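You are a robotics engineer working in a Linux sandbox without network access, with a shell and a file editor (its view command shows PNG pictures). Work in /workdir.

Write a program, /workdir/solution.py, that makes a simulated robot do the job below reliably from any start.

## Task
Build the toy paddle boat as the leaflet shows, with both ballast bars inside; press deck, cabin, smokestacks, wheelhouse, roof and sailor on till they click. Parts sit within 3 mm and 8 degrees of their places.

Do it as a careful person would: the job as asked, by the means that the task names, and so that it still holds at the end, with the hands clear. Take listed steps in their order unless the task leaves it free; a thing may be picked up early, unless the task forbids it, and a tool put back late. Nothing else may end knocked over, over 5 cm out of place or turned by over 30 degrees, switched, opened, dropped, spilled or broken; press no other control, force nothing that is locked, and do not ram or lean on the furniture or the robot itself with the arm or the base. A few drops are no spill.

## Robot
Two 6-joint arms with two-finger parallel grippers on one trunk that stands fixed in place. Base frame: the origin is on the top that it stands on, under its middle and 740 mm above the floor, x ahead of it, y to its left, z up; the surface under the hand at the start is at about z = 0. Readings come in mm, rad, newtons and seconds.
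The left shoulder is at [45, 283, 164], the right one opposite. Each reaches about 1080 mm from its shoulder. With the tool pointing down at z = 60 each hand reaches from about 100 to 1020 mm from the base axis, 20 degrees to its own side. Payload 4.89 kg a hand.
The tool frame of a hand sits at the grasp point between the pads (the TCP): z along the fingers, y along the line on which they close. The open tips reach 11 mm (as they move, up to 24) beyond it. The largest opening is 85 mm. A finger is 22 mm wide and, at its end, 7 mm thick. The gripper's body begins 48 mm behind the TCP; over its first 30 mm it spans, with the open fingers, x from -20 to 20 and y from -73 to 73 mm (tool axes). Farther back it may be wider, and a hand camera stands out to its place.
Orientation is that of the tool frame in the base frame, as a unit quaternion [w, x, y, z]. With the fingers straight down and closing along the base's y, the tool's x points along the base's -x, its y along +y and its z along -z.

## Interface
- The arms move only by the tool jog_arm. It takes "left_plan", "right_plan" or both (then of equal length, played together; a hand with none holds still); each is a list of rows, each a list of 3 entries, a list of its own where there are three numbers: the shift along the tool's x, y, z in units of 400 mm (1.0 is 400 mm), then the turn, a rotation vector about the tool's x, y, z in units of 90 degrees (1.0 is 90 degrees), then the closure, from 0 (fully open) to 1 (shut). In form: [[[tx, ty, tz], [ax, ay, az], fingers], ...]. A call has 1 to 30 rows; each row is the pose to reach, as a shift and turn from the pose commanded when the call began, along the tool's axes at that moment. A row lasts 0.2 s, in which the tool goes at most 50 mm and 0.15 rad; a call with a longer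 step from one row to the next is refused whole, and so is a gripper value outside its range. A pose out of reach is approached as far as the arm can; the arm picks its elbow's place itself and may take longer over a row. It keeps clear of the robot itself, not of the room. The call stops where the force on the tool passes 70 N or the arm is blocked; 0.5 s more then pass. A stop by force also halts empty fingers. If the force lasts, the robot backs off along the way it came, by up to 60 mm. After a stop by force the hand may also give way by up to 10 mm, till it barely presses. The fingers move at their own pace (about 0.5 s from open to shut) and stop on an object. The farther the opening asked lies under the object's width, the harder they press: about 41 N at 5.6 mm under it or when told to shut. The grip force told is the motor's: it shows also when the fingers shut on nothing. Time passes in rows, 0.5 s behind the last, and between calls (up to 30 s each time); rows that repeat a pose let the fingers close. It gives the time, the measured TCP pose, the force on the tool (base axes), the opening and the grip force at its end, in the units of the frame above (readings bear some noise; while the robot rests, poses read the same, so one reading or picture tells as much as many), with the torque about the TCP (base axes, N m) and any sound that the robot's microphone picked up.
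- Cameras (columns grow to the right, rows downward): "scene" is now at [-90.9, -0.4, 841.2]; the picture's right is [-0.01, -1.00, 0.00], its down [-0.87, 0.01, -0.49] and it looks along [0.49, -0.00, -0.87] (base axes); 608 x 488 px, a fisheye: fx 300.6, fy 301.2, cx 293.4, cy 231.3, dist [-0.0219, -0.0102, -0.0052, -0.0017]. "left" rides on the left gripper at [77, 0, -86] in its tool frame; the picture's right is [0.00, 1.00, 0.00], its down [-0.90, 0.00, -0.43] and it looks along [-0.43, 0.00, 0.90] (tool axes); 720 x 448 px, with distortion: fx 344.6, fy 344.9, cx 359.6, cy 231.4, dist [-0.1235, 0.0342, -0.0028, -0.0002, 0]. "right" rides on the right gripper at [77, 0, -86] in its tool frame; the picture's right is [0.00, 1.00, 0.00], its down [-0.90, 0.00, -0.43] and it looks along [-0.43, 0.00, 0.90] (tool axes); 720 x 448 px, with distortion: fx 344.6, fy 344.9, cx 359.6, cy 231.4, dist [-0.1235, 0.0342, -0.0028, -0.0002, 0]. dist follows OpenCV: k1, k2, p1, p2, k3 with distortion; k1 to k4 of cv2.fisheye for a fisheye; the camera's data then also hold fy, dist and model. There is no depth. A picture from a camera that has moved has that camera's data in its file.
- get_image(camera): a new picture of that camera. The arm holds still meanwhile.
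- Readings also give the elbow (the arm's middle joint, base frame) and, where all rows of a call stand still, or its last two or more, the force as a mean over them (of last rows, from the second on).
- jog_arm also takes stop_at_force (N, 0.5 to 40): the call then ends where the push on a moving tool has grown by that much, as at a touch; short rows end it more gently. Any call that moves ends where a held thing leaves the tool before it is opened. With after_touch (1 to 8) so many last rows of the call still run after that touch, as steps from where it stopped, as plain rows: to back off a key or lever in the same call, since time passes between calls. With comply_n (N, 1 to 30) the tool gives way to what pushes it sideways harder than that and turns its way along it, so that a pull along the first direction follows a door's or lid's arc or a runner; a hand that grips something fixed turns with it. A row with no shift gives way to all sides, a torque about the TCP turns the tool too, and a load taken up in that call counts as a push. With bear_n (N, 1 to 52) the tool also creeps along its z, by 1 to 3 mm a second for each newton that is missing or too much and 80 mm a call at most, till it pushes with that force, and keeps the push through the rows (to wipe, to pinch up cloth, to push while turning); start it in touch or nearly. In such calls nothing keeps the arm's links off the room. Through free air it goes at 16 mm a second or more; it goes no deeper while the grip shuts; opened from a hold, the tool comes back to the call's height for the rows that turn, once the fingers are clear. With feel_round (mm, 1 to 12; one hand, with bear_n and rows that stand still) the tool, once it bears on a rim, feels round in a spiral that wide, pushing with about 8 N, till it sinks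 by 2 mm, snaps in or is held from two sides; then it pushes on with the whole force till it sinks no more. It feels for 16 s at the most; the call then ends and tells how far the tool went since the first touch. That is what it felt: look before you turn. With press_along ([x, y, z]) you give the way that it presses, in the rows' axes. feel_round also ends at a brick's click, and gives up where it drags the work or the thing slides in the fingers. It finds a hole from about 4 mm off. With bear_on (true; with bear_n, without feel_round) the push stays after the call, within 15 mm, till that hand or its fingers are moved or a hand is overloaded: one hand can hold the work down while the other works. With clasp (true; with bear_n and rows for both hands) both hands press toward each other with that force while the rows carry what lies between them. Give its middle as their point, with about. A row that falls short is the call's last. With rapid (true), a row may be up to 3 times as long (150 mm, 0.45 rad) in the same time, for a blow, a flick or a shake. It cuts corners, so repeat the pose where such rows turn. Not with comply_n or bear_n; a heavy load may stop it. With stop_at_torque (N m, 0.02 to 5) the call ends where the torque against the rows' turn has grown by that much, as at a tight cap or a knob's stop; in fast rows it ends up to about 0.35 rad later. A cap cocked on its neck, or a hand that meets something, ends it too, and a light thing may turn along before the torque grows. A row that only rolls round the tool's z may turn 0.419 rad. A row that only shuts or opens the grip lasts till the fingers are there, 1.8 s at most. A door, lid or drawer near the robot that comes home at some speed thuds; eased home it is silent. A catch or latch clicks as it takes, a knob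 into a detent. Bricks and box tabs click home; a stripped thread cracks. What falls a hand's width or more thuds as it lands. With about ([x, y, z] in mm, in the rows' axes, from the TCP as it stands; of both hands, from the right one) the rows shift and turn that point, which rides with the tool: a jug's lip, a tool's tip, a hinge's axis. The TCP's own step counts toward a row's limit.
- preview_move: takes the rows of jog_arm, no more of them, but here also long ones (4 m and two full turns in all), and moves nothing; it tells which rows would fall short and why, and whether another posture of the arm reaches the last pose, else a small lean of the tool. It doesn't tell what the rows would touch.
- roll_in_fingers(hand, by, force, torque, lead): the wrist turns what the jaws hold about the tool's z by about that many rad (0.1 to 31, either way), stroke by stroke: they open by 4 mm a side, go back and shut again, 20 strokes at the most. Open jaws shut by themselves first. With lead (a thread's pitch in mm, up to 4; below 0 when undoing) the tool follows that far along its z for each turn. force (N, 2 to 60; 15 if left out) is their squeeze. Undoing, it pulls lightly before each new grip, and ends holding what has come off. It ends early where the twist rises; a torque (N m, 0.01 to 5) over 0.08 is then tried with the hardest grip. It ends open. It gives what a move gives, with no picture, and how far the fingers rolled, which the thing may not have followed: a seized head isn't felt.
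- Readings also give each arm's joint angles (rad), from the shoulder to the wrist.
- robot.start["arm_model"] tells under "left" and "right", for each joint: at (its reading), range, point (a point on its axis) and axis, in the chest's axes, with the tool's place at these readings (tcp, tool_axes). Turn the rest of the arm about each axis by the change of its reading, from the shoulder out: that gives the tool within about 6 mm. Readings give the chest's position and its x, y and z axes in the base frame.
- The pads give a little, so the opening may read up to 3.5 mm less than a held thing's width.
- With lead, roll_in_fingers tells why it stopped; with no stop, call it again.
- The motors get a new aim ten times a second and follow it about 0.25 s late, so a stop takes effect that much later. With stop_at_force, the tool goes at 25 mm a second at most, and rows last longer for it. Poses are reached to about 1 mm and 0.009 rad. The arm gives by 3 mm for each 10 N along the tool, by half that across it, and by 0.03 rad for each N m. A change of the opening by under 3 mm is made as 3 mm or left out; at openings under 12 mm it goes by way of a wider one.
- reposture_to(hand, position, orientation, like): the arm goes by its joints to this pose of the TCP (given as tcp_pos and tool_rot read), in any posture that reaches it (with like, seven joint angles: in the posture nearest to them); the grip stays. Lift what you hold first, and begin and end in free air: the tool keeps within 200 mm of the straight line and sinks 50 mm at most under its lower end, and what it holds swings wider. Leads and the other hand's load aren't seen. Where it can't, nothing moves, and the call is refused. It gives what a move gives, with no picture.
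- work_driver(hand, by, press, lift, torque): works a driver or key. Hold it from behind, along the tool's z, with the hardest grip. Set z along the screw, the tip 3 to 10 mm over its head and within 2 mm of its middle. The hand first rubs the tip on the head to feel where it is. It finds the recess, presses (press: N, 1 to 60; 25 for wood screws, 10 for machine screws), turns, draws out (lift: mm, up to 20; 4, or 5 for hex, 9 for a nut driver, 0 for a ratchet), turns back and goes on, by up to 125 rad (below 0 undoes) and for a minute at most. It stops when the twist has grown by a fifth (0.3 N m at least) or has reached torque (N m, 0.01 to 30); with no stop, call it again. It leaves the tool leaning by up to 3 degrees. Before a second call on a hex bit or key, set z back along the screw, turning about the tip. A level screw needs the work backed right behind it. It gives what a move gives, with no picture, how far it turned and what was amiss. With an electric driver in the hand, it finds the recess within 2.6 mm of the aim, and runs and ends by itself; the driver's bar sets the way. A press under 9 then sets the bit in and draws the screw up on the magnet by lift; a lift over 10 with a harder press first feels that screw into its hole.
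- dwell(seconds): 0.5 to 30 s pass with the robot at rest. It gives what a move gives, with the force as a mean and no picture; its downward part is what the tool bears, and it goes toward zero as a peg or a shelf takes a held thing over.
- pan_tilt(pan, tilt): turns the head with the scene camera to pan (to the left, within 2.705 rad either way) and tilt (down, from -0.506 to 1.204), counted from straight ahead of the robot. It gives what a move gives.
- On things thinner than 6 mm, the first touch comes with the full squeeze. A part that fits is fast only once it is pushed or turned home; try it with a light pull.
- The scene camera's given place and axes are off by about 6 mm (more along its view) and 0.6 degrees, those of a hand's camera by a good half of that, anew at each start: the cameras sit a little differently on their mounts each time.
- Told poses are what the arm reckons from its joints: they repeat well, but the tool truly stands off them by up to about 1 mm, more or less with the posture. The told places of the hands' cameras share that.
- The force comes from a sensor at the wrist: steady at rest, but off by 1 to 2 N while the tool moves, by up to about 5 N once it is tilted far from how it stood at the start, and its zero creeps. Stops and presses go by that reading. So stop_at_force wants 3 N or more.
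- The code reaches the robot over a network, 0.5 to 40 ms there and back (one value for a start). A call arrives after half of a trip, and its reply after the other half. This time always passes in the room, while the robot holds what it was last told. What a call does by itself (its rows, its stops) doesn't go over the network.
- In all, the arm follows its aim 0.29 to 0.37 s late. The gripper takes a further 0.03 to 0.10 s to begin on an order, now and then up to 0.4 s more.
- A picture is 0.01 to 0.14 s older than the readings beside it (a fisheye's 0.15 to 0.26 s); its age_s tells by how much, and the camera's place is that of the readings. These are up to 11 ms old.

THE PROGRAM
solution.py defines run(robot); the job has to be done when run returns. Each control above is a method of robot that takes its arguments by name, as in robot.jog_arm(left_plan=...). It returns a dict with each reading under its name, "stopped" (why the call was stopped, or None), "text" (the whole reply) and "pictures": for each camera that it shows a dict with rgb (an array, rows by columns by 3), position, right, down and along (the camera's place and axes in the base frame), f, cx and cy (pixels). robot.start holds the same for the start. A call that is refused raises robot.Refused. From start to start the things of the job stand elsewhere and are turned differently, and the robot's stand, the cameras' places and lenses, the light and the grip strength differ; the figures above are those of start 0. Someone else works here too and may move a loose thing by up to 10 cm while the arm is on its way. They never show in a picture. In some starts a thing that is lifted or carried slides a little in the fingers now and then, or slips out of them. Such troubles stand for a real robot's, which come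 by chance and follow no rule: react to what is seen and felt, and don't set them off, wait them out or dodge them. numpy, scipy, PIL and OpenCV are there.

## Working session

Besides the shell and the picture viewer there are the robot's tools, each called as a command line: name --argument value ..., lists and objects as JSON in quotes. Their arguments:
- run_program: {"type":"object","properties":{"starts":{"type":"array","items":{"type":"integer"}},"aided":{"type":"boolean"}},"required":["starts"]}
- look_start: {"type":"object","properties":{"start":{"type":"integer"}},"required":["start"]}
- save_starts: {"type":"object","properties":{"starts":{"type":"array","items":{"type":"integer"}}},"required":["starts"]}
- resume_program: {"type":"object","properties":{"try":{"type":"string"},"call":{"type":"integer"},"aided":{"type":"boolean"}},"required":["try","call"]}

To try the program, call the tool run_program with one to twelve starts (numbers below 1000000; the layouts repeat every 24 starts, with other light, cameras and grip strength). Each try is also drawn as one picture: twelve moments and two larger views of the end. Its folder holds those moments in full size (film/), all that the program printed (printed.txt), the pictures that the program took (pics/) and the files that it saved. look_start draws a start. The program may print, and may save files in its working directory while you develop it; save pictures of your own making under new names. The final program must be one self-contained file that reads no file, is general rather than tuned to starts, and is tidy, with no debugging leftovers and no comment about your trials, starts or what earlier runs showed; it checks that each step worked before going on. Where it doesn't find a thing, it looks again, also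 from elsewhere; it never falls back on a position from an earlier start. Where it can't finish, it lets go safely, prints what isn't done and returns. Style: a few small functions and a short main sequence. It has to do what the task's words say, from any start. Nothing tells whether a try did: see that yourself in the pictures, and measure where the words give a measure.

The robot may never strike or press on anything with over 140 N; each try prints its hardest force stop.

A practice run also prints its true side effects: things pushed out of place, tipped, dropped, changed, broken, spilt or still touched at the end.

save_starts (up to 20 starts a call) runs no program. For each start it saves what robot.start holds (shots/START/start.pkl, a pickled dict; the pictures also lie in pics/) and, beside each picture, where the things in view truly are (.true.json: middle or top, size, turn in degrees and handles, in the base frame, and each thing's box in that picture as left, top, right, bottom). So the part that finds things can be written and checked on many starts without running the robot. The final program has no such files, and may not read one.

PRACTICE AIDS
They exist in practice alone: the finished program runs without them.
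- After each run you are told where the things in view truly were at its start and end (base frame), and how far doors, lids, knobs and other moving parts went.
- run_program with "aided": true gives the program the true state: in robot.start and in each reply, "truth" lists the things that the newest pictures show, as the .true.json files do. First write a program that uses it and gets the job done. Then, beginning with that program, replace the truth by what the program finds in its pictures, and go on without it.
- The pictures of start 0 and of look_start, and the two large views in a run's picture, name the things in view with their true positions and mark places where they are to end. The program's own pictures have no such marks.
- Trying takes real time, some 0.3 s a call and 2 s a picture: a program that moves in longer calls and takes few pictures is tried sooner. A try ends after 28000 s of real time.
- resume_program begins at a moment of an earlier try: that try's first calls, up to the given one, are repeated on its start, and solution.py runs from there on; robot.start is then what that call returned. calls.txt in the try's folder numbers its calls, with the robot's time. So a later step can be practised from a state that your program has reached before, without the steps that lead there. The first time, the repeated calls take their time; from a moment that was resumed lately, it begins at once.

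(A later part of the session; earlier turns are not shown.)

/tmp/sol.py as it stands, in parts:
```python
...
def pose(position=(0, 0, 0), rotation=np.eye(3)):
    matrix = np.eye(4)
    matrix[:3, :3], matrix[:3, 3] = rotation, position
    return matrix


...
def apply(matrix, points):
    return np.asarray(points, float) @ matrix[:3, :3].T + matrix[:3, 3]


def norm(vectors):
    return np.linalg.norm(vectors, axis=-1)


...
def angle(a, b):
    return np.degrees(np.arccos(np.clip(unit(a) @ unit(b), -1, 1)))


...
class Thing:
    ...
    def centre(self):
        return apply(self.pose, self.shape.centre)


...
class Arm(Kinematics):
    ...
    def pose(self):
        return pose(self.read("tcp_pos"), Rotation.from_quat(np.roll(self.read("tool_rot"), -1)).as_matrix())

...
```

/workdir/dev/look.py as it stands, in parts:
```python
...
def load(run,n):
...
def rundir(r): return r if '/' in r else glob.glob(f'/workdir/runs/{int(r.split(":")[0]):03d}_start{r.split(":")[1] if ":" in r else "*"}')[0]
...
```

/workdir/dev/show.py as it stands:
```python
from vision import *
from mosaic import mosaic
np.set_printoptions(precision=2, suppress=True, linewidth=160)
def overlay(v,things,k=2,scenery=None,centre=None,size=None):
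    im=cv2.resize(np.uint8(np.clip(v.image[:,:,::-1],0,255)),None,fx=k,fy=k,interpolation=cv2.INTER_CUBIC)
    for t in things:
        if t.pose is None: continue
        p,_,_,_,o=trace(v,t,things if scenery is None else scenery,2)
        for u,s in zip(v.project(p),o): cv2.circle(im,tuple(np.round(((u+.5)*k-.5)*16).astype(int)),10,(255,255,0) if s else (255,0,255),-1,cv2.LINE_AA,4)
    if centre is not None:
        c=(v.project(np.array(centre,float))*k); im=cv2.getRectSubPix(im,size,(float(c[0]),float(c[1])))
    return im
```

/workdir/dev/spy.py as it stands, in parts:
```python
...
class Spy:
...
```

View /workdir/v/a.png

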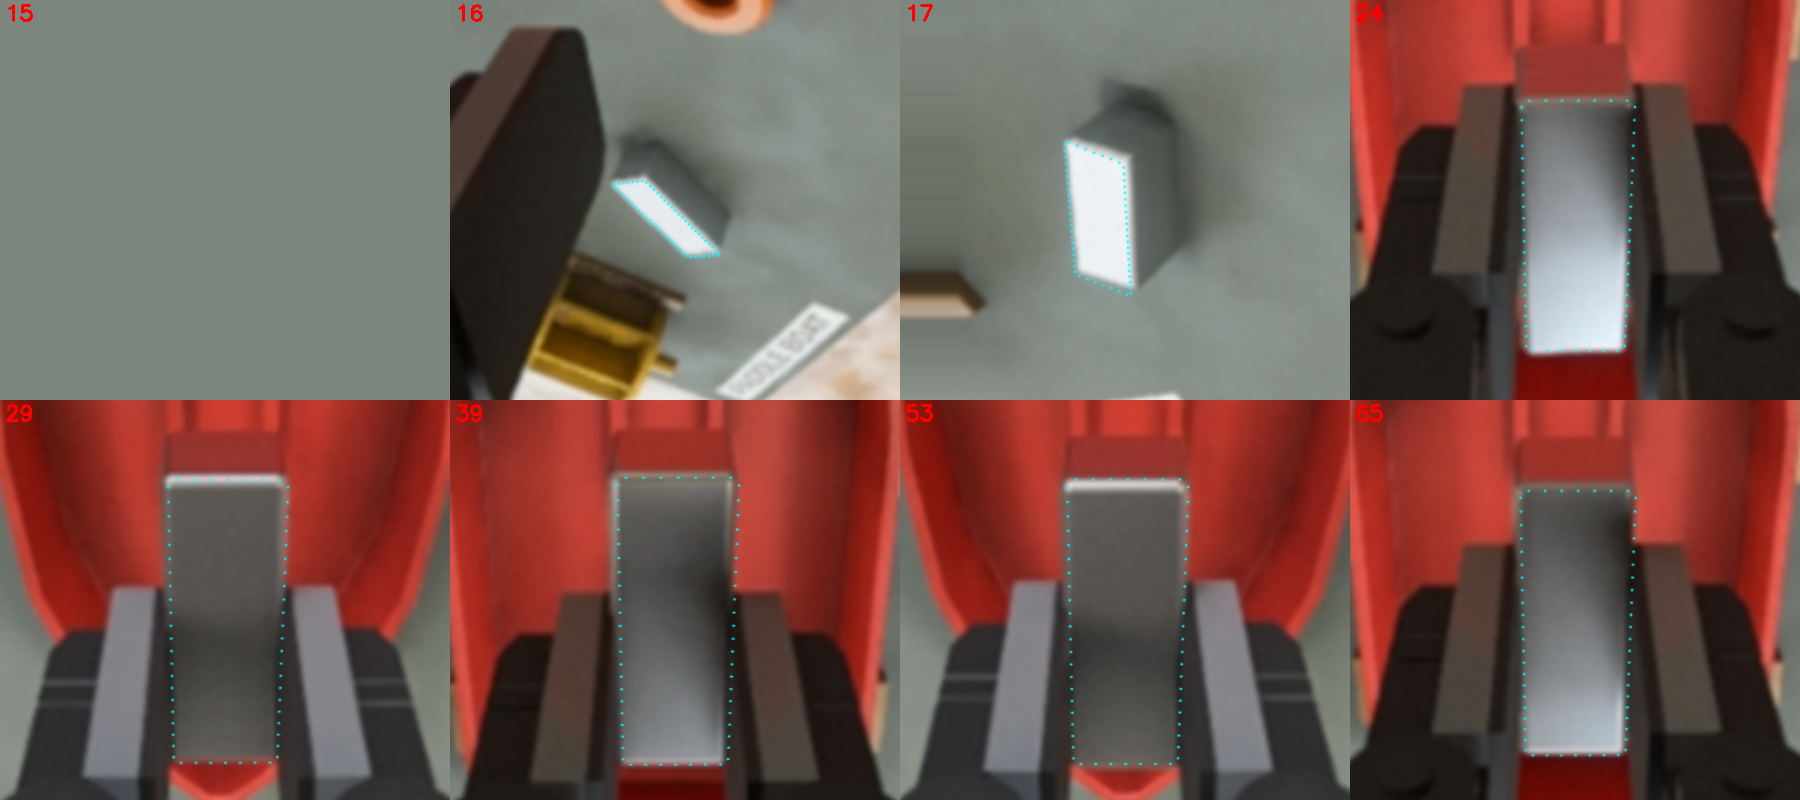

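```bash
cd /workdir/dev; python look.py 18:17 16:0 17:0 18:0 19:0 20:0 21:0 22:0 23:0; python - <<'E'
from look import *
for n in range(15,24):
    v,t=load(rundir('18:17'),n); print(n,t[3].centre(),t[3].pose[:3,2],[(x['centre'],x['yaw']) for x in v.p['truth'] if 'bar' in x['name']])
E
sed -n '/#60 /,/#67 /p' ../runs/018_start17/log.txt | cut -c1-200
```

```text
15 [638.86 -87.79  16.05] [ 0.97 -0.22  0.01] [([657.0, -293.0, 16.0], -35.0), ([638.0, -86.0, 16.0], -13.0)]
16 [638.86 -87.79  16.05] [ 0.97 -0.22  0.01] [([657.0, -293.0, 16.0], -35.0), ([638.0, -86.0, 16.0], -13.0)]
17 [637.56 -87.36  16.  ] [ 0.97 -0.22 -0.  ] [([657.0, -293.0, 16.0], -35.0), ([638.0, -86.0, 16.0], -13.0)]
18 [637.56 -87.36  16.  ] [ 0.97 -0.22 -0.  ] [([657.0, -293.0, 16.0], -35.0), ([671.0, -3.0, 16.0], -20.0)]
19 [637.56 -87.36  16.  ] [ 0.97 -0.22 -0.  ] [([657.0, -293.0, 16.0], -35.0), ([671.0, -3.0, 16.0], -20.0)]
20 [666.02  -8.61  23.39] [ 0.95 -0.31 -0.04] [([657.0, -293.0, 16.0], -35.0), ([671.0, -3.0, 16.0], -20.0)]
21 [666.02  -8.61  23.39] [ 0.95 -0.31 -0.04] [([657.0, -293.0, 16.0], -35.0), ([670.0, -8.0, 16.0], -17.0)]
22 [666.02  -8.61  23.39] [ 0.95 -0.31 -0.04] [([657.0, -293.0, 16.0], -35.0), ([670.0, -8.0, 16.0], -17.0)]
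23 [669.96  -8.31  15.3 ] [ 0.95 -0.3   0.01] [([657.0, -293.0, 16.0], -35.0), ([670.0, -8.0, 16.0], -17.0)]
    #60 [161s] picture 16 left
  boat [ 0.02  0.11  0.09 -0.03 -0.01 -0.03] [0.54 1.   0.66] ERR [-0.1 -0.2 -0.1] yaw -0.1
examine ballast bar 0.74 ERR [-0.4 -1.4 -0. ] seat None
plan ballast bar 10.9 10.9
    #61 [165s] jog_arm l12  t=156 [637.  -87.1  88.8] F=[ 0.9 -0.7 -0.3] w=25.3 g=0.0 
    #62 [166s] dwell r0 {'seconds': 0.5} t=156 [ 187.4 -270.1  570.2] F=[ 1.1 -0.1  0.3] w=85.1 g=0.1 
    #63 [167s] picture 17 left
hover ballast bar [1. 1. 1.] ERR [-0.4 -1.4 -0. ]
    #64 [172s] jog_arm l17 {'stop_at_force': 4} t=161 [637.6 -87.1  38.4] F=[ 0.4 -0.3 -0.2] w=25.3 g=0.0 
    #65 [173s] jog_arm l1  t=162 [637.6 -87.1  38.2] F=[ 0.5 -0.3  0. ] w=4.8 g=0.0 
closed [-0.02 -0.26 -0.16] 4.8
    #66 [174s] jog_arm l1  t=163 [637.6 -87.2  38.2] F=[ 0.5 -0.3 -0.1] w=25.0 g=0.0 
SETBACK the fingers did not get the ballast bar
    #67 [175s] jog_arm l8  t=165 [637.6 -87.2 109.9] F=[ 0.2 -0.2 -0.9] w=25.0 g=0.1 
```

View /workdir/v/a.png

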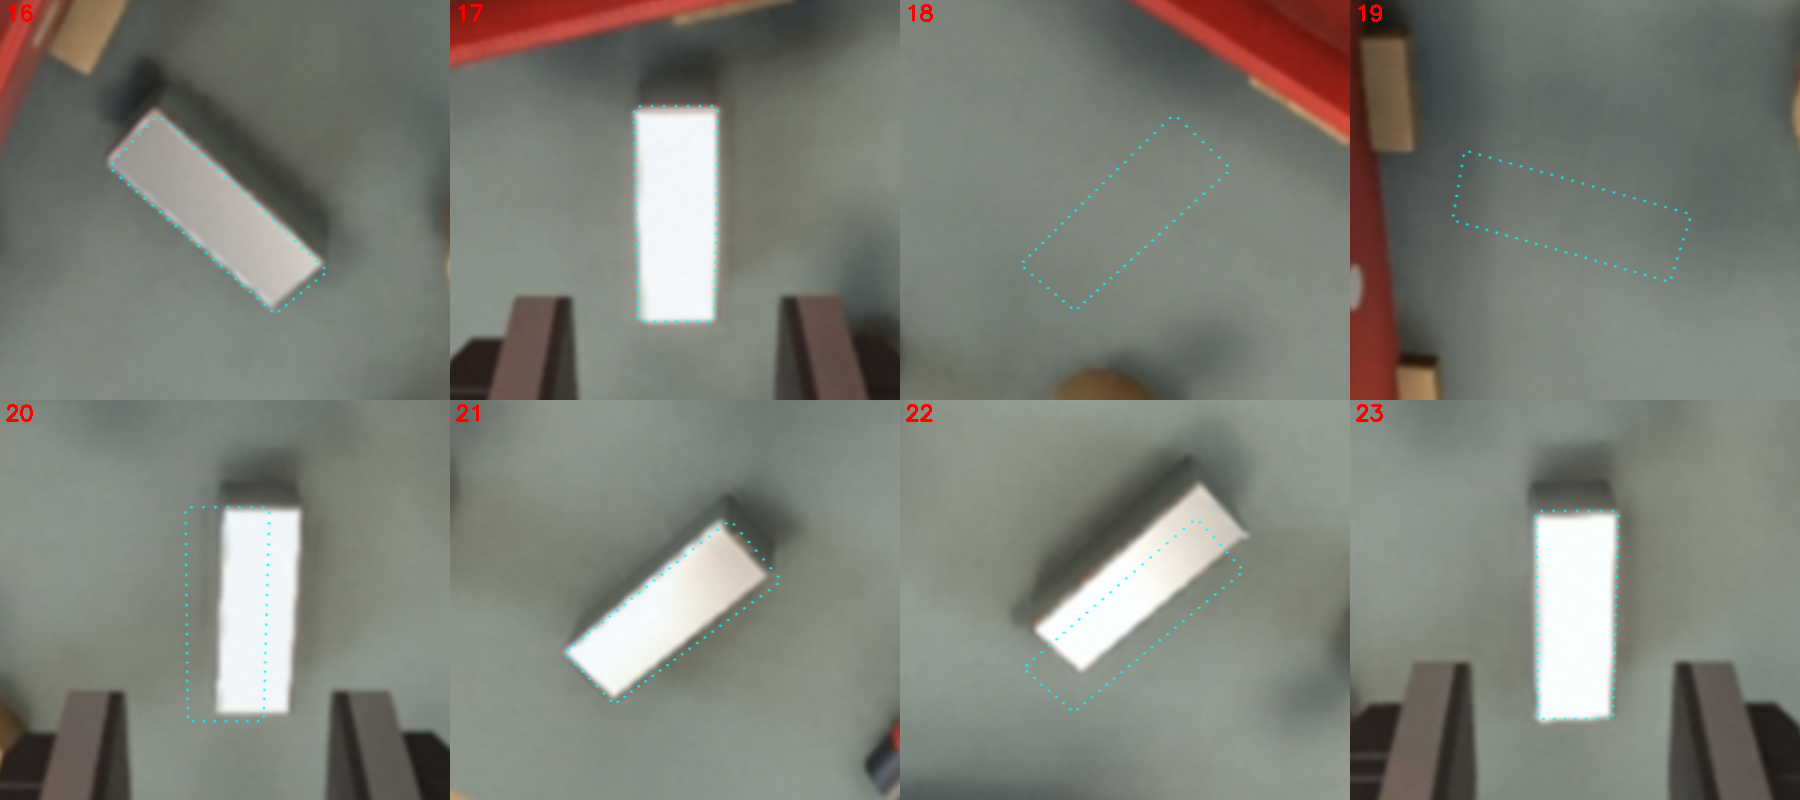

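```bash
cd /workdir/dev; cat > t_slide.py <<'E'
"""true in-hand displacement: truth centre vs. grip as believed at the first picture after the pick"""
from look import *
np.set_printoptions(precision=1, suppress=True, linewidth=200)
from spy import Spy
for run in sorted(glob.glob('/workdir/runs/0*')):
    if int(run.split('/')[-1][:3])<int(sys.argv[1]): continue
    grip=None
    for f in sorted(glob.glob(run+'/v_*.pkl')):
        p=pickle.load(open(f,'rb')); w=p['world']
        if not w or not w['load'] or not p['truth']: grip=None; continue
        k=w['load'][0]; part=kit()[k]; r=p['read']; cam=p['cam']
        tool=pose(r[cam+'_tcp_pos'],Rotation.from_quat(np.roll(r[cam+'_tool_rot'],-1)).as_matrix())
        if grip is None: grip=inv(tool)@w['poses'][3+k]
        c=apply(tool@grip,part.shape.centre); T=[t for t in p['truth'] if Spy.KEY[part.name] in t['name']]
        if not T: continue
        t=min(T,key=lambda t:norm(c-t['centre'])); e=t['centre']-c
        if norm(e)>2.2: print(run[-11:],f[-7:-4],part.name,e,'tool',e@tool[:3,:3],'lean',round(angle(tool[:3,2],-Z)))
E
python t_slide.py 17 2>&1 | head -50; ./lg 18:14 | grep -v -E "view|rms|calib|survey" | cut -c1-170 | sed -n '/wheel/,$p' | head -42
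```

```text
/017_start1 111 sailor [ 0.3  1.7 -4.1] tool [0.6 0.4 4.4] lean 15
/017_start1 112 sailor [ 0.4  1.5 -4.4] tool [0.6 0.4 4.6] lean 12
018_start11 046 cabin [-0.3 -0.4 -4.5] tool [0.4 0.3 4.5] lean 0
018_start11 047 cabin [-0.8 -0.5 -4. ] tool [0.7 0.8 3.9] lean 3
018_start14 025 ballast bar [-0.2 -2.9  0.4] tool [-2.9 -0.2 -0.4] lean 0
018_start14 026 ballast bar [ 0.1 -2.3  0.1] tool [-2.3  0.1 -0.1] lean 0
018_start14 032 paddle wheel [-0.4  1.  -3.1] tool [ 1.  -0.4  3.1] lean 0
018_start14 033 paddle wheel [-0.5  1.2 -3.4] tool [ 1.2 -0.4  3.4] lean 0
#126 P29 P30 examine paddle wheel 0.7 ERR [ 1. 0.7 -0.2] seat None
#126 plan paddle wheel 11.9 11.9
#129 P31 hover paddle wheel [0.44 0.86 0.94] ERR [ 1. 0.7 -0.2]
#132 closed [-0.35 -0.08 -0.2 ] 40.0
#137 P32 grip paddle wheel [ 0.35 0.05 0.26 -0.44] [0.17 0.95 0.73] ERR [ 0.4 -1.5 3.4]
#137 grip paddle wheel [-4.41 0.61 8.03 -4.03] [0.29 0.84 0.73] ERR [ 1.1 2.4 11.2]
#137  boat [ 0.37 -0.01 -0.3 0.02 0.08 0.02] [0.58 0.99 0.32] ERR [ 0.3 2. -0.2] yaw -0.0
#140 P33 grip paddle wheel [ 0.57 -0.09 0.42 -0.71] [0.19 0.82 0.72] ERR [ 0.4 -2.4 4.1]
#140 grip paddle wheel [-3.63 0.21 6.91 -2.07] [0.24 0.71 0.75] ERR [ 0.8 1.4 10.6]
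#140  boat [-0.1 0.21 0.01 -0. -0.01 0.01] [0.6 0.99 0.37] ERR [ 0.1 1.9 -0.2] yaw -0.0
#143 down [ 0.4 -0.55 12.79] True
#143 felt [ 0.4 -0.55 12.79] False
#143 SETBACK the paddle wheel does not go into its place
 #145 [344s] jog_arm r17 t=317 [583.6 22.4 106.9] F=[0.2 0. 0. ] w=32.0 g=0.1 stopped in row 13 (right hand): the held thing left the tool
#145 SETBACK the paddle wheel slipped out of the fingers
#152 P34 P35 search paddle wheel 0.41 ERR [-1.1 1.5 -5.5]
#159 P36 P37  boat [ 0.08 -0.42 0. -0.02 -0.05 0.05] [0.74 0.89 0.77] ERR [ 0.5 2. -0.2] yaw 0.0
#159 examine paddle wheel 0.59 ERR [0.7 1.1 0.9] seat None
#159 plan paddle wheel inf inf
#159 SETBACK no hand can take the paddle wheel
#166 P38 P39 search paddle wheel 0.35 ERR [ -3. 6.5 -10.3]
#172 P40 P41  boat [-0.15 -0.22 -0.26 0.03 -0.02 -0.04] [0.7 0.84 0.66] ERR [ 0.7 1.8 -0.4] yaw -0.0
#172 examine paddle wheel 0.54 ERR [0.9 0.8 0.6] seat None
#172 plan paddle wheel inf inf
#172 SETBACK no hand can take the paddle wheel
#180 P42 P43 search paddle wheel 0.61 ERR [0.8 1. 0.5]
#187 P44 P45  boat [-0.07 0.12 0.62 -0.01 -0.04 -0.06] [0.68 0.9 0.72] ERR [0.6 1.8 0.2] yaw -0.1
#187 examine paddle wheel 0.6 ERR [1. 0.9 0.4] seat None
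#187 plan paddle wheel inf inf
#187 SETBACK no hand can take the paddle wheel
#196 P46 P47 search paddle wheel 0.59 ERR [ 0.5 0.8 -0.1]
#203 P48 P49  boat [ 0.29 0.22 -0.12 -0.02 0.04 0.1 ] [0.71 0.89 0.7 ] ERR [0.4 2.1 0.1] yaw 0.0
#203 examine paddle wheel 0.62 ERR [0.6 1.1 0.6] seat None
#203 plan paddle wheel inf inf
#203 SETBACK no hand can take the paddle wheel
#211 P50 P51 search paddle wheel 0.57 ERR [ 1. 1.1 -0.5]
#217 P52 P53  boat [-0.36 -0.37 -0.44 0. -0.01 -0.01] [0.73 0.91 0.66] ERR [ 0.8 1.7 -0.4] yaw 0.0
#217 examine paddle wheel 0.57 ERR [0.8 0.7 0.2] seat None
#217 plan paddle wheel inf inf
#217 SETBACK no hand can take the paddle wheel
#224 P54 P55 search paddle wheel 0.58 ERR [ 0.5 0.9 -0.3]
#230 P56 P57  boat [ 0.3 0.55 -0.22 0.03 0.08 0.23] [0.59 0.92 0.76] ERR [ 0.3 2. -0.6] yaw 0.2
```

```bash
cd /workdir/dev; ./lg 18:14 | grep -v -E "survey" | cut -c1-150 | sed -n '1,/examine paddle/p' | tail -62; sed -n '/#129 /,/#146 /p' ../runs/018_start14/log.txt | grep '#' | cut -c1-170; ./lg 18:11 | grep -E "cabin" | cut -c1-150
```

```text
#6 P1 calibration cost right 1.5029465532098334
#10 P2 right view [558.94 -71.49 9.04] [0.75 1. 0.92]
#10  rms [0.13]
#10 right calib [ 0.01 -0.01 0.02 2.25 0.78 -0.31] [557.96 -71.25 9. ] 89.95
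#14 P3 right view [562.35 -61.01 6.69] [0.74 0.99 0.89]
#14  rms [0.2 0.11]
#14 right calib [ 4.22 1.07 -0.39 -3.17 4.13 -0.89] [560.42 -65.72 9. ] 90.16
#18 P4 right view [560.71 -65.6 9.33] [0.73 0.99 0.96]
#18  rms [0.25 0.12 0.49]
#18 right calib [ 3.95 1.06 -0.3 -2.99 4.58 -0.13] [560.46 -65.63 9. ] 90.13
#22 P5 right view [560.29 -65.36 8.77] [0.74 1. 0.94]
#22  rms [0.26 0.21 0.51 0.25]
#22 right calib [ 4.24 1.14 -0.43 -2.76 3.92 -0.36] [560.44 -65.55 9. ] 90.15
#26 P6 right view [560.6 -65.73 9.57] [0.74 0.99 0.96]
#26  rms [0.31 0.21 0.49 0.29 0.52]
#26 right calib [ 4.37 1.21 -0.27 -2.3 3.07 0.65] [560.46 -65.55 9. ] 90.08
#26  rms [0.2 0.23 0.34 0.27 0.38]
#26 calibration cost left 1.791055928668155
#30 P7 left view [564.72 -67.04 6.37] [0.75 1. 0.92]
#30  rms [0.22]
#30 left calib [-0.47 0.77 -1.6 2.44 0.8 -0.33] [563.41 -66.63 9. ] 89.59
#34 P8 left view [556.44 -66.61 9.16] [0.75 1. 0.94]
#34  rms [0.2 0.13]
#34 left calib [-0.8 -1.21 -2.64 6.4 1.9 0.04] [559.78 -66.53 9. ] 89.6
#37 P9 left view [559.56 -66.38 8.7 ] [0.76 1. 0.93]
#37  rms [0.23 0.19 0.16]
#37 left calib [-0.25 -1.51 -2.87 5.23 -0.26 2.27] [559.85 -66.58 9. ] 89.51
#41 P10 left view [560.2 -66.06 9.17] [0.69 0.99 0.95]
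#41  rms [0.26 0.24 0.22 0.22]
#41 left calib [-0.98 -1.98 -3.01 3.6 2.32 0.47] [559.96 -66.35 9. ] 89.64
#44 P11 left view [559.79 -66.78 9.5 ] [0.7 0.99 0.95]
#44  rms [0.25 0.2 0.25 0.42 0.39]
#44 left calib [-0.71 -1.97 -2.85 3.75 1.62 -0.17] [559.93 -66.42 9. ] 89.67
#44  rms [0.13 0.16 0.25 0.35 0.34]
#61 P15 P16 examine ballast bar 0.87 ERR [-0.4 1. -0. ] seat None
#61 plan ballast bar 15.2 15.2
#64 P17 hover ballast bar [0.49 0.98 1. ] ERR [-0.4 1. -0. ]
#67 closed [-0.43 -0.12 0.83] 14.0
#71 P18 grip ballast bar [-0.14 -0.55 -0.06 -0.36] [0.85 0.94 0.97] ERR [-0.6 0.5 0.3]
#71 grip ballast bar [-0.46 -0.56 -0.07 -1.87] [0.86 0.93 0.96] ERR [-0.7 0.8 0.4]
#71  boat [ 0.04 0.59 0.04 -0.01 -0. -0.01] [0.85 1. 0.46] ERR [-0.8 1.3 -0.1] yaw -0.4
#75 P19 grip ballast bar [-0.18 0.19 -0.1 -0.4 ] [0.89 0.95 0.98] ERR [-0.5 0.5 -0.1]
#75 grip ballast bar [ 1.69 0.3 -2.73 -2.96] [0.9 0.95 0.99] ERR [-0.3 -1.6 -2.7]
#75  boat [ 0.04 -0.21 -0.19 0. -0. 0.05] [0.76 1. 0.39] ERR [-0.6 1.4 -0.3] yaw -0.3
#78 down [ 0.24 -0.29 0.39] True
#85 P20 P21  boat [ 0.32 0.18 0.04 -0.06 -0. -0.03] [0.71 0.99 0.85] ERR [-0.5 1.4 -0.3] yaw -0.3
#85 examine ballast bar 0.95 ERR [ 0. -0. -0.5] seat 1
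#92 P22 P23 examine ballast bar 0.94 ERR [-0.4 0.7 -0. ] seat None
#92 plan ballast bar 28.0 28.0
#98 P24 hover ballast bar [0.49 0.98 1. ] ERR [-0.4 0.7 -0. ]
#101 closed [ 0.16 -0.01 0.24] 14.0
#105 P25 grip ballast bar [ 0.17 -0.34 0.15 -0.21] [0.67 0.97 0.98] ERR [-0.1 2.7 -0.3]
#105 grip ballast bar [ 0.06 -0.34 0.75 -1.1 ] [0.77 0.97 0.98] ERR [-0.1 2.7 0.3]
#105  boat [ 0.54 -0.62 0.24 0.06 -0. 0.25] [0.65 1. 0.58] ERR [ 0.2 1.9 -0. ] yaw -0.1
#109 P26 grip ballast bar [ 0.08 0.49 0.11 -0.38] [0.88 0.97 0.99] ERR [0.1 2. 0.2]
#109 grip ballast bar [ 1.99 0.21 -2.24 -3.34] [0.88 0.98 1. ] ERR [-0.2 -0.1 -2.2]
#109  boat [-0.03 -0.11 -0.3 0.01 0.05 -0.16] [0.53 1. 0.48] ERR [ 0.2 1.9 -0.3] yaw -0.3
#112 down [ 0.12 -0.12 0.57] True
#119 P27 P28  boat [-0.11 0.16 0.44 -0.02 -0.11 0.2 ] [0.51 0.99 0.82] ERR [0.3 1.6 0.1] yaw -0.1
#119 examine ballast bar 0.65 ERR [0.2 1.3 0.2] seat 0
#126 P29 P30 examine paddle wheel 0.7 ERR [ 1. 0.7 -0.2] seat None
    #129 [311s] dwell r0 {'seconds': 0.5} t=294 [ 660.7 -371.5  109.1] F=[-0.5  0.4  0.1] w=51.1 g=0.1 
    #130 [312s] picture 31 right
    #131 [316s] jog_arm r17 {'stop_at_force': 4} t=298 [ 661.1 -370.6   59. ] F=[-0.4  0.4  0.7] w=51.1 g=0.1 
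    #132 [319s] jog_arm r1  t=299 [ 661.2 -370.6   59.1] F=[-0.6  0.9  0.6] w=40.0 g=33.6 
    #133 [321s] jog_arm r5 {'stop_at_force': 12} t=301 [ 660.9 -370.7   71.9] F=[-0.4  0.7 -0.4] w=40.0 g=33.5 
    #134 [322s] jog_arm r2  t=302 [ 661.  -370.6  120.5] F=[-0.2  1.1 -0.4] w=40.0 g=34.0 
    #135 [324s] jog_arm r7  t=304 [ 559.3 -187.6  120.3] F=[ 0.8  0.1 -0.1] w=40.0 g=33.6 
    #136 [325s] jog_arm r1  t=305 [ 560.4 -187.8  107.4] F=[0.4 0.4 0.2] w=40.0 g=33.3 
    #137 [326s] dwell r0 {'seconds': 0.5} t=306 [ 560.4 -187.8  107.5] F=[0.7 0.1 0.5] w=40.0 g=34.1 
    #138 [327s] picture 32 right
    #139 [331s] jog_arm r9 {'stop_at_force': 4} t=309 [ 560.5 -187.1   81.6] F=[0.6 0.6 0.2] w=40.0 g=33.5 
    #140 [332s] dwell r0 {'seconds': 0.5} t=310 [ 560.5 -187.    81.8] F=[ 0.5  0.6 -0.1] w=40.0 g=33.1 
    #141 [333s] picture 33 right
    #142 [335s] jog_arm r2  t=311 [ 560.4 -186.3   78.3] F=[0.3 0.2 0.8] w=40.0 g=33.5 
    #143 [338s] jog_arm r14 {'stop_at_force': 4} t=313 [ 560.5 -187.1   77.5] F=[ 0.3 -0.4  0.5] w=40.0 g=33.3 stopped in row 4 (right hand): the force on the tool change
    #144 [340s] jog_arm r3  t=314 [ 560.1 -186.9  107.2] F=[0.1 0.2 0.2] w=40.0 g=33.6 
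    #145 [344s] jog_arm r17  t=317 [583.6  22.4 106.9] F=[0.2 0.  0. ] w=32.0 g=0.1 stopped in row 13 (right hand): the held thing left the tool; the commanded pose is no
    #146 [345s] jog_arm r3  t=318 [583.4  22.1 128.9] F=[0.4 0.4 0. ] w=32.0 g=0.2 
#52 survey cabin 0.66 ERR [-1.1 0.2 0.2] yaw -0.1
#188 P43 P44 examine cabin 0.63 ERR [ 0.7 0.2 -0.1] yaw -0.0 seat None
#188 plan cabin 9.1 9.1
#191 P45 hover cabin [0.47 0.9 0.88] ERR [ 0.7 0.2 -0.1] yaw -0.0
#198 P46 grip cabin [-0.47 -0.52 -0.06 0.54] [0.17 0.74 0.86] ERR [ 0.8 -0. 4.4] yaw 0.1
#198 grip cabin [-0.64 -0.44 -3.41 2.65] [0.37 0.77 0.86] ERR [ 0.7 -0.1 1. ] yaw 0.0
#202 P47 grip cabin [-0.16 0.01 -0.44 -2.14] [0.58 0.71 0.86] ERR [ 1.2 -0. 0.1] yaw 0.0
#202 grip cabin [ 0.07 0.01 -0.91 -2.75] [0.62 0.72 0.86] ERR [ 1.2 0.2 -0.4] yaw 0.0
#212 examine cabin 0.69 ERR [1. 0.5 0.7] yaw -0.3 seat 0
#219 pressed cabin True
```

```bash
cd /workdir/dev; python look.py 18:14 29:2 30:2 31:2 32:2 33:2 36:2 37:2 25:1
```

```text
(no output)
```

View /workdir/v/a.png

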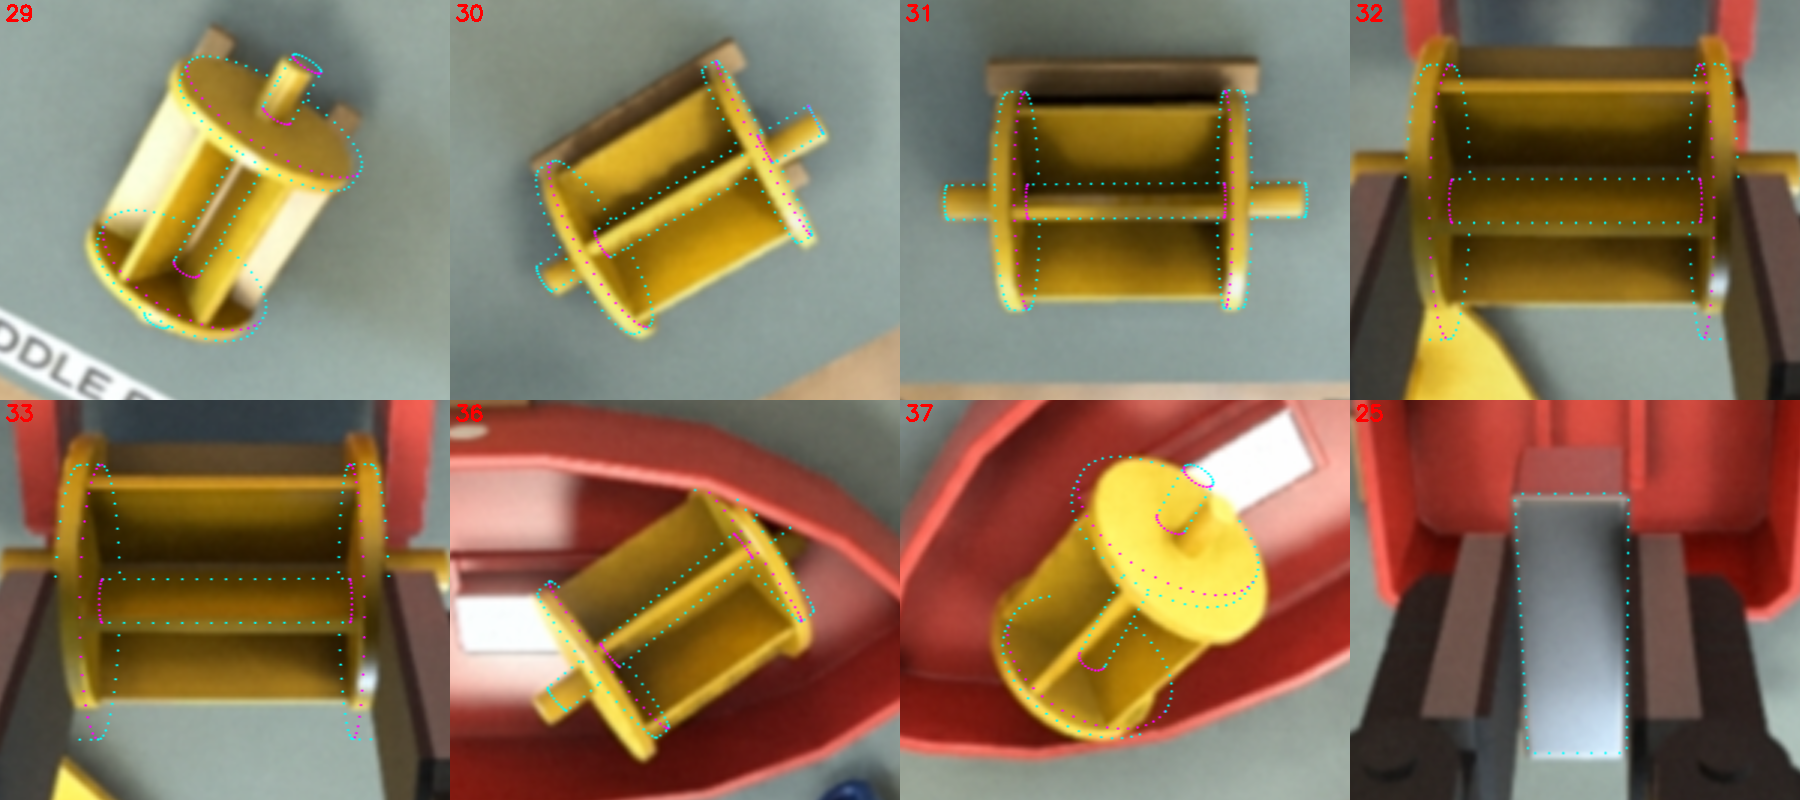

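```bash
cd /workdir/dev; ./lg 18:15 | grep -v -E "view|rms|calib|survey|hover|plan" | cut -c1-140 | awk '/boat/{ if (last==$NF) next; last=$NF} {print}' | sed -n '/examine smokestack/,/did not get the life/p' | grep -v "grip" | head -50; echo ======; ./lg 18:20 | cut -c1-170 | sed -n '/examine paddle/,/examine deck/p' | head -32
```

```text
#261 P58 P59 examine smokestack 0.75 ERR [ 0.1 0. -0.1] seat None
#267 closed [-0.51 -0.12 0.07] 39.9
#277 down [-0.29 0.23 0.13] True
#284 P63 P64 examine smokestack 0.83 ERR [-0.4 0.1 -0.1] seat None
#290 closed [ 0.11 -0.38 -0.01] 15.5
#296  boat [-1.02 -0.75 -0.36 0.03 0.03 -0.34] [0.98 0.87 0.02] ERR [ 0.1 -1.7 -0. ] yaw -0.9
#302 down [ 0.43 -1.09 2.44] True
#309 P68 P69  boat [ 1.59 0.23 -0.09 0.01 -0.08 0.04] [0.76 0.98 0.29] ERR [-0.3 -0.2 0.2] yaw -0.5
#309 examine smokestack 0.76 ERR [-1. -0.7 -0.3] seat 0
#313 touch 0.9
 #315 [763s] jog_arm r4 {'bear_n': 18} t=647 [ 548.5 -118.6 136.9] F=[-2.1 -1.5 16.8] w=0.0 g=27.8 heard: snap
#315 pressed smokestack True
#323 P70 P71 examine smokestack 0.88 ERR [-0.4 -0.2 -0.1] seat None
#330 SETBACK the smokestack has been moved
#337 P73 P74 examine smokestack 0.87 ERR [-0.2 0.3 -0.1] seat None
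#345 closed [-0.02 -0.09 0.32] 15.5
#358 down [0.18 0.22 1.69] True
#366 P78 P79  boat [-0.03 0.3 0.08 0.02 -0.06 -0.07] [0.77 0.83 0.28] ERR [-1.1 0.3 -0. ] yaw -0.6
#366 examine smokestack 0.75 ERR [-0.7 0.3 -1.1] seat 1
#370 touch 1.1
 #373 [891s] jog_arm l4 {'bear_n': 25} t=781 [ 572.2 -118.6 136.5] F=[-4.5 2.6 24.8] w=0.0 g=28.0 heard: snap
#373 pressed smokestack True
#380 P80 P81 examine wheelhouse 0.8 ERR [-0.3 0.1 -0.8] yaw -0.1 seat None
#386 closed [ 0.58 -0.03 0.05] 34.0
#390  boat [-0.29 -0.37 0.07 0.01 -0. 0.1 ] [0.92 0.64 0.17] ERR [-0.7 -0. 0. ] yaw -0.5
#397 down [-0.02 0.15 2. ] True
#404 P85 P86  boat [-0.05 0.23 -0.01 0.01 0.07 0.05] [0.79 0.9 0.27] ERR [-0.9 -0. 0.1] yaw -0.4
#404 examine wheelhouse 0.69 ERR [ 0.2 0.6 -0.8] yaw 0.0 seat 0
#408 touch 1.2
 #412 [960s] jog_arm l4 {'bear_n': 32} t=846 [560.8 -78.3 127.9] F=[-7. 5.2 32.1] w=0.0 g=27.5 heard: snap
#412 pressed wheelhouse True
#418 P87 P88 examine roof 0.81 ERR [-0.3 0.1 -0.3] yaw 0.2 seat None
#424 closed [-0.35 -0.95 0.01] 39.9
#435 down [ 0.08 -0.19 1.43] True
#442 P92 P93  boat [-0.19 0.02 0.15 0.03 -0.03 0.07] [0.79 0.84 0.25] ERR [-0.9 0.9 0. ] yaw -0.3
#442 examine roof 0.93 ERR [-0.9 -0.2 -0.8] yaw -0.7 seat 0
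#446 touch 1.2
 #448 [1025s] jog_arm l4 {'bear_n': 18} t=907 [561. -78.2 131.9] F=[-1.4 2.4 17.2] w=0.0 g=28.3 heard: snap
#448 pressed roof True
#456 P94 P95 examine life ring 0.55 ERR [-0.4 0.1 -0.5] seat None
#462 closed [-0.28 0.21 0.74] 21.6
#463 SETBACK the fingers did not get the life ring
======
#158 P37 P38 examine paddle wheel 0.64 ERR [-0.3 0.6 -0.2] seat None
#158 plan paddle wheel 8.7 8.7
#161 P39 hover paddle wheel [0.56 0.96 0.94] ERR [-0.3 0.6 -0.2]
#164 closed [0.5 0.22 0.35] 40.0
 #167 [396s] jog_arm r14 t=358 [ 233.1 -134.7 119.5] F=[-1.2 -1.2 -0.6] w=29.5 g=0.1 stopped in row 8 (right hand): the held thing left the tool
#167 SETBACK the paddle wheel slipped out of the fingers
#174 P40 P41 search paddle wheel 0.78 ERR [-0.2 0.8 -0.1]
#181 P42 P43 examine paddle wheel 0.72 ERR [-0.7 0.4 -0.2] seat None
#181 plan paddle wheel 6.7 6.7
#184 P44 hover paddle wheel [0.54 0.99 0.94] ERR [-0.7 0.4 -0.2]
#187 closed [ 0.1 -0.29 -0.5 ] 40.0
#192 P45 grip paddle wheel [-0.17 0.4 -0.1 0.22] [0.4 0.96 0.75] ERR [-0.5 -0. 0. ]
#192 grip paddle wheel [ 0.75 0.45 -0.18 3.79] [0.4 0.95 0.74] ERR [-0.5 -0. -0. ]
#192  boat [-0.24 0.77 -0.2 0.05 -0.01 -0.06] [0.45 0.8 0.35] ERR [-1.1 1. -0.2] yaw 0.3
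#196 P46 grip paddle wheel [ 0.13 -0.19 0.05 -0.14] [0.43 0.95 0.75] ERR [-0.9 -0.1 -0.1]
#196 grip paddle wheel [ 0.54 -0.16 0. 1.13] [0.43 0.94 0.75] ERR [-0.8 -0. -0.2]
#196  boat [ 0.17 -0.37 0.03 0.01 0.02 -0.11] [0.49 0.8 0.28] ERR [-0.7 0.9 -0.1] yaw 0.2
#199 down [0.18 0.14 0.13] False
#207 P47 P48  boat [-0.06 0.38 0.03 -0.02 -0.03 0.11] [0.66 0.97 0.74] ERR [-0.8 1.2 -0.1] yaw 0.3
#207 examine paddle wheel 0.65 ERR [-0.5 0.1 -0. ] seat 0
#214 P49 P50 examine deck 0.73 ERR [ 0.1 0.4 -0.5] yaw -0.3 seat None
```

```bash
cd /workdir/dev; ./lg 18:16 | cut -c1-150 | sed -n '/examine paddle/,/examine deck/p' | head -40; echo; ./lg 18:13 | cut -c1-150 | sed -n '/examine life/,$p' | head -16;  ./lg 18:11 | cut -c1-150 | sed -n '/examine sailor/,/closed/p'
```

```text
#178 P41 P42 examine paddle wheel 0.6 ERR [-0.5 0.2 -0.2] seat None
#178 plan paddle wheel 8.7 8.7
#181 P43 hover paddle wheel [0.58 0.97 0.94] ERR [-0.5 0.2 -0.2]
#184 closed [-0.34 0.15 0.24] 40.0
#189 P44 grip paddle wheel [-0.04 -0.11 0.13 0.07] [0.43 0.79 0.74] ERR [-0.3 -0.1 -0.1]
#189 grip paddle wheel [-1.73 -0.12 -1.45 -0.23] [0.33 0.85 0.75] ERR [-1.4 -1.3 -1.7]
#189  boat [-0.01 -0.2 -0.09 0. -0.01 0.02] [0.36 0.83 0.43] ERR [0.7 0.4 0.1] yaw -0.1
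#195 P45 P46 find boat 0.5638941235292341
#195  boat [ 0.07 0.14 -0.49 0.26 0.22 0.01] [0.57 0.95 0.77] ERR [ 1. 1. -0.2] yaw -0.1
#199 P47 grip paddle wheel [-0.3 0.31 -0.08 0.38] [0.44 0.8 0.74] ERR [-0.3 0. -0.3]
#199 grip paddle wheel [-2.34 0.28 0.2 -6.36] [0.44 0.77 0.73] ERR [-0.5 -0.2 0.1]
#203 P48 grip paddle wheel [ 0.05 -0.26 0.06 -0.06] [0.47 0.76 0.74] ERR [ 0. -0.9 -0.5]
#203 grip paddle wheel [-1.53 -0.23 -1.56 -0.72] [0.32 0.78 0.75] ERR [-1. -1.8 -2.1]
#206 down [-0.77 -0.5 6.35] True
#206 felt [-0.77 -0.5 6.35] False
#206 SETBACK the paddle wheel does not go into its place
#209 P49 grip paddle wheel [ 0.18 0.13 -0.01 -0.23] [0.44 0.98 0.73] ERR [-0.8 -0.4 -0.5]
#209 grip paddle wheel [ 0.76 0.13 -0.53 0.55] [0.45 0.99 0.73] ERR [-0.4 -0.4 -1.1]
#212 P50 grip paddle wheel [-0. 0.08 -0.08 -0. ] [0.44 0.99 0.74] ERR [-0.1 0.3 -0.8]
#212 grip paddle wheel [ 0.27 0.08 -0.36 0.52] [0.44 0.99 0.74] ERR [ 0.1 0.3 -1.1]
#215 down [-0.51 -0.23 -3.11] True
#222 P51 P52 examine paddle wheel 0.58 ERR [ 0. 0.6 -0.2] seat None
#228 P53 P54 find boat 0.6389670366817279
#228  boat [ 0.04 -0.1 -0.76 0.11 0.02 -0.13] [0.65 0.96 0.8 ] ERR [ 1. -0.7 0.8] yaw -0.2
#235 P55 P56 examine paddle wheel 0.66 ERR [ 0.2 0.4 -0.2] seat None
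#235 plan paddle wheel 8.0 8.0
#238 P57 hover paddle wheel [0.6 0.95 0.95] ERR [ 0.2 0.4 -0.2]
#241 closed [0.03 0.13 0.31] 40.0
#247 P58 grip paddle wheel [ 0.03 0.07 0.18 -0.04] [0.27 0.95 0.75] ERR [0.2 0.2 0.9]
#247 grip paddle wheel [ 0.08 0.06 4.07 -1.05] [0.38 0.88 0.75] ERR [0.4 0.5 4.8]
#247  boat [-0.63 0.62 -0.88 0.01 -0.07 0.11] [0.39 0.83 0.43] ERR [ 0.1 -0.8 -0.1] yaw -0.1
#253 P59 P60 find boat 0.5642329652860114
#253  boat [ 0.04 0.15 -0.46 0.24 0.25 0.02] [0.58 0.95 0.77] ERR [ 1.2 -0. -0.2] yaw -0.1
#257 P61 grip paddle wheel [ 0.19 -0.04 0.29 -0.24] [0.29 0.92 0.75] ERR [-0.1 0.3 0.6]
#257 grip paddle wheel [ 2.65 -0.02 3.67 8.66] [0.37 0.86 0.73] ERR [-0.1 0.4 4.1]
#260 P62 grip paddle wheel [ 0.04 -0.15 0.21 -0.04] [0.36 0.79 0.74] ERR [ 0.2 -0.2 1.3]
#260 grip paddle wheel [-1.03 -0.11 3.03 -4.21] [0.36 0.76 0.74] ERR [ 0.2 -0.2 4.2]
#263 down [0.1 0.53 1.12] True
#271 P63 P64  boat [-1.25 -0.13 0.33 0.01 0.04 0.01] [0.64 0.97 0.72] ERR [-0.5 -0.5 0.1] yaw -0.1
#271 examine paddle wheel 0.62 ERR [-0.5 0.2 0.3] seat 0

#558 P118 P119 examine life ring 0.75 ERR [ 0.6 0. -0.5] seat None
#558 plan life ring 20.9 20.9
#561 P120 hover life ring [0.68 0.86 0.9 ] ERR [ 0.6 0. -0.5]
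#564 closed [ 0.24 -0.34 -0.21] 28.8
#568 P121 grip life ring [-0.01 -0.07 0.25 -0.46] [0.6 0.68 0.91] ERR [ 0.1 0.5 -0.6]
#568 grip life ring [-1.11 -0.07 2.8 -0.14] [0.71 0.65 0.91] ERR [-0.7 -0.3 2. ]
#568  boat [ 0.34 -0.15 0.19 -0.01 -0.01 0.02] [0.67 0.98 0.19] ERR [ 0.1 0.4 -0. ] yaw -0.3
#568 SETBACK the life ring can't be put down as it is held
#572 P122 grip life ring [-0.28 0.23 0.12 -0.26] [0.53 0.69 0.91] ERR [-0.1 0.2 -0.1]
#572 grip life ring [-1.53 0.24 2.81 -0.09] [0.71 0.67 0.91] ERR [-1. -0.7 2.6]
#572 SETBACK the life ring can't be put down as it is held
#574 SETBACK the life ring can't be put down as it is held
#575 SETBACK the life ring can't be put down as it is held
#576 SETBACK the life ring can't be put down as it is held
#577 SETBACK the life ring can't be put down as it is held
#578 SETBACK the life ring can't be put down as it is held
#409 P85 P86 examine sailor 0.77 ERR [-0.7 -0.4 -0.7] seat None
#409 plan sailor 44.5 44.0
#412 P87 hover sailor [0.82 0.91 1. ] ERR [-0.7 -0.4 -0.7]
 #414 [939s] jog_arm l17 {'stop_at_force': 4} t=856 [ 696.7 -185.2 41.1] F=[-1. -0.9 1.1] w=48.0 g=0.1 the left upper arm leant on something, up to 25
#414 SETBACK the fingers met something on their way to the sailor
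 #415 [941s] jog_arm l7 t=858 [ 697. -184.5 104.9] F=[-0.7 -0.6 -0.1] w=48.0 g=0.0 the left upper arm leant on something, up to 25 N
#420 P88 P89 examine sailor 0.8 ERR [-0.7 -0.5 -0.7] seat None
#420 plan sailor 45.4 45.4
#426 P90 hover sailor [0.15 0.82 0.92] ERR [-0.7 -0.5 -0.7]
#429 closed [0.04 0.12 0.22] 16.8
```

```bash
cd /workdir/dev; ./lg 18:15 | cut -c1-170 | sed -n '/examine life/,$p' | head -64
```

```text
#456 P94 P95 examine life ring 0.55 ERR [-0.4 0.1 -0.5] seat None
#456 plan life ring 24.8 24.8
#459 P96 hover life ring [0.81 0.51 0.8 ] ERR [-0.4 0.1 -0.5]
#462 closed [-0.28 0.21 0.74] 21.6
#463 SETBACK the fingers did not get the life ring
#469 P97 P98 examine life ring 0.64 ERR [ 0. 0.3 -0.5] seat None
#469 plan life ring 25.3 25.3
#472 P99 hover life ring [0.8 0.51 0.81] ERR [ 0. 0.3 -0.5]
#475 closed [-0.11 -0.27 -0.45] 28.3
#480 P100 grip life ring [-0.52 -0.39 -0.39 -0.56] [0.83 0.71 0.84] ERR [-0.7 0.5 -0.7]
#480 grip life ring [-2.11 -0.43 0.87 -0.72] [0.93 0.69 0.84] ERR [-0.3 2. 0.6]
#480  boat [-0.01 0.28 -0.11 -0.04 0. 0.06] [0.77 0.79 0.26] ERR [-1.2 0.8 -0.1] yaw -0.3
#484 P101 grip life ring [ 0.01 0.23 0.16 -0.36] [0.64 0.66 0.84] ERR [-0.7 0.6 -0.4]
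#484 grip life ring [-1.79 0.12 1.79 0.38] [0.64 0.66 0.84] ERR [-1.2 2.4 1.3]
#484  boat [ 0.21 0.03 0.29 0. -0.02 -0.11] [0.68 0.8 0.17] ERR [-1.3 1.1 0.2] yaw -0.4
#487 down [ 0.11 0.06 -0.19] True
#495 P102 P103  boat [-0.38 -0.12 -0.36 0.05 0.01 0.06] [0.77 0.86 0.24] ERR [-1. 0.7 -0.1] yaw -0.3
#495 examine life ring 0.63 ERR [-0.4 0.7 0.2] seat 0
#501 P104 P105 examine sailor 0.78 ERR [ 0. -0.1 -0.9] seat None
#501 plan sailor inf 52.3
#504 P106 hover sailor [0.68 0.86 1. ] ERR [ 0. -0.1 -0.9]
#507 closed [-0.13 0.06 0.39] 36.8
#511 P107 grip sailor [-0.52 0.32 -0.31 0.14] [0.87 0.88 0.98] ERR [-0.6 0.1 -0.3]
#511 grip sailor [-1. 0.24 0.35 2.95] [0.88 0.89 0.98] ERR [-1.2 0. 0.4]
#515 P108 grip sailor [ 0.02 0.16 0.06 -0.04] [0.83 0.91 0.98] ERR [-0.4 0.4 -0.1]
#515 grip sailor [-0.57 0.11 0.62 -6.2 ] [0.8 0.91 0.98] ERR [-0.6 0.3 0.4]
#518 down [-0.02 -0.19 -0.12] True
#525 P109 P110 examine sailor 0.88 ERR [-0.3 -0.1 0.3] seat None
#525 plan sailor 47.1 42.7
#528 P111 hover sailor [0.86 0.55 0.84] ERR [-0.3 -0.1 0.3]
#531 closed [-0.12 -0.38 -0.65] 16.8
#536 P112 grip sailor [-0.31 -0. 0.1 0. ] [0.76 0.85 0.62] ERR [-0.4 0.3 -0.1]
#536 grip sailor [-1.19 0.16 2.96 4.81] [0.68 0.82 0.6 ] ERR [-0.8 0.7 3.1]
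#540 P113 grip sailor [-0.14 -0.08 0.08 -0.03] [0.61 0.85 0.62] ERR [-0.2 0.4 0.9]
#540 grip sailor [-3.81 0. 1.27 11.53] [0.85 0.95 0.52] ERR [-2.5 1.9 3. ]
#543 down [-0.04 0.34 3.12] True
#550 P114 P115 examine sailor 0.82 ERR [-0.2 0.2 -0.5] seat None
#550 plan sailor 10.7 10.7
#553 P116 hover sailor [0.65 0.92 0.89] ERR [-0.2 0.2 -0.5]
#556 closed [-0.08 0.01 -0.95] 16.8
#561 P117 grip sailor [0. 0.08 0.11 0.25] [0.8 0.82 0.98] ERR [ 0.3 -0.1 -0.1]
#561 grip sailor [-0.46 0.08 0.44 0.63] [0.79 0.81 0.98] ERR [ 0.2 -0.5 0.2]
#561  boat [ 0.08 -0.73 0.14 -0.01 0.02 -0.28] [0.75 0.87 0.16] ERR [-0.4 0.8 0. ] yaw -0.6
#565 P118 grip sailor [-0.1 -0.38 -0.01 0.21] [0.74 0.85 0.97] ERR [ 0.5 -0.1 0.5]
#565 grip sailor [-0.61 -0.36 0.36 0.44] [0.75 0.84 0.98] ERR [ 0.5 -0.6 0.9]
#565  boat [-0.07 -0.44 -0. -0.03 -0.01 -0.06] [0.8 0.92 0.11] ERR [ 0. 0.8 -0. ] yaw -0.7
#568 down [ 0.61 -0.35 1.61] True
#575 P119 P120  boat [ 0.39 1.2 -0.21 0.07 0.03 0.25] [0.83 0.86 0.18] ERR [-0.4 0.8 -0.2] yaw -0.4
#575 examine sailor 0.7 ERR [-0.4 0. -0.7] seat 0
#579 touch 0.7
 #580 [1334s] jog_arm l4 {'bear_n': 12} t=1195 [ 560.7 -148.3 105.7] F=[-2.6 2.3 11.5] w=0.0 g=28.1 heard: snap
#580 pressed sailor True
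#586 P121 P122  boat [ 0.71 0.46 0.67 -0.09 -0.1 0.04] [0.76 0.87 0.25] ERR [-0.9 1.5 0.4] yaw -0.4
#586 examine mast 0.79 ERR [-0.5 0.1 0. ] seat None
#586 plan mast 8.1 8.1
#589 P123 hover mast [0.68 0.62 0.86] ERR [-0.5 0.1 0. ]
#592 closed [-0.21 0.34 -0.45] 14.7
#596 P124 grip mast [-0.51 -0.11 -0.33 -0.17] [0.74 0.46 0.91] ERR [-0.4 0.1 -0.1]
#596 grip mast [-1.62 -0.29 0.75 -0.89] [0.82 0.45 0.9 ] ERR [-0.3 0.9 1. ]
#596  boat [-0.65 0.38 -0.55 0.04 0.08 0.18] [0.85 0.8 0.21] ERR [-1.2 0.9 -0.1] yaw -0.2
#600 P125 grip mast [-0.14 -0.05 -0.04 -0.13] [0.85 0.37 0.91] ERR [-0.3 0. 0. ]
#600 grip mast [-1.62 -0.1 2.12 -0.79] [0.85 0.35 0.9 ] ERR [0.1 1.2 2.2]
#600  boat [-0.22 -0.13 -0. 0.05 -0.01 0.03] [0.84 0.76 0.16] ERR [-1.1 0.7 -0.1] yaw -0.2
#603 down [0.28 0.37 0.63] True
```

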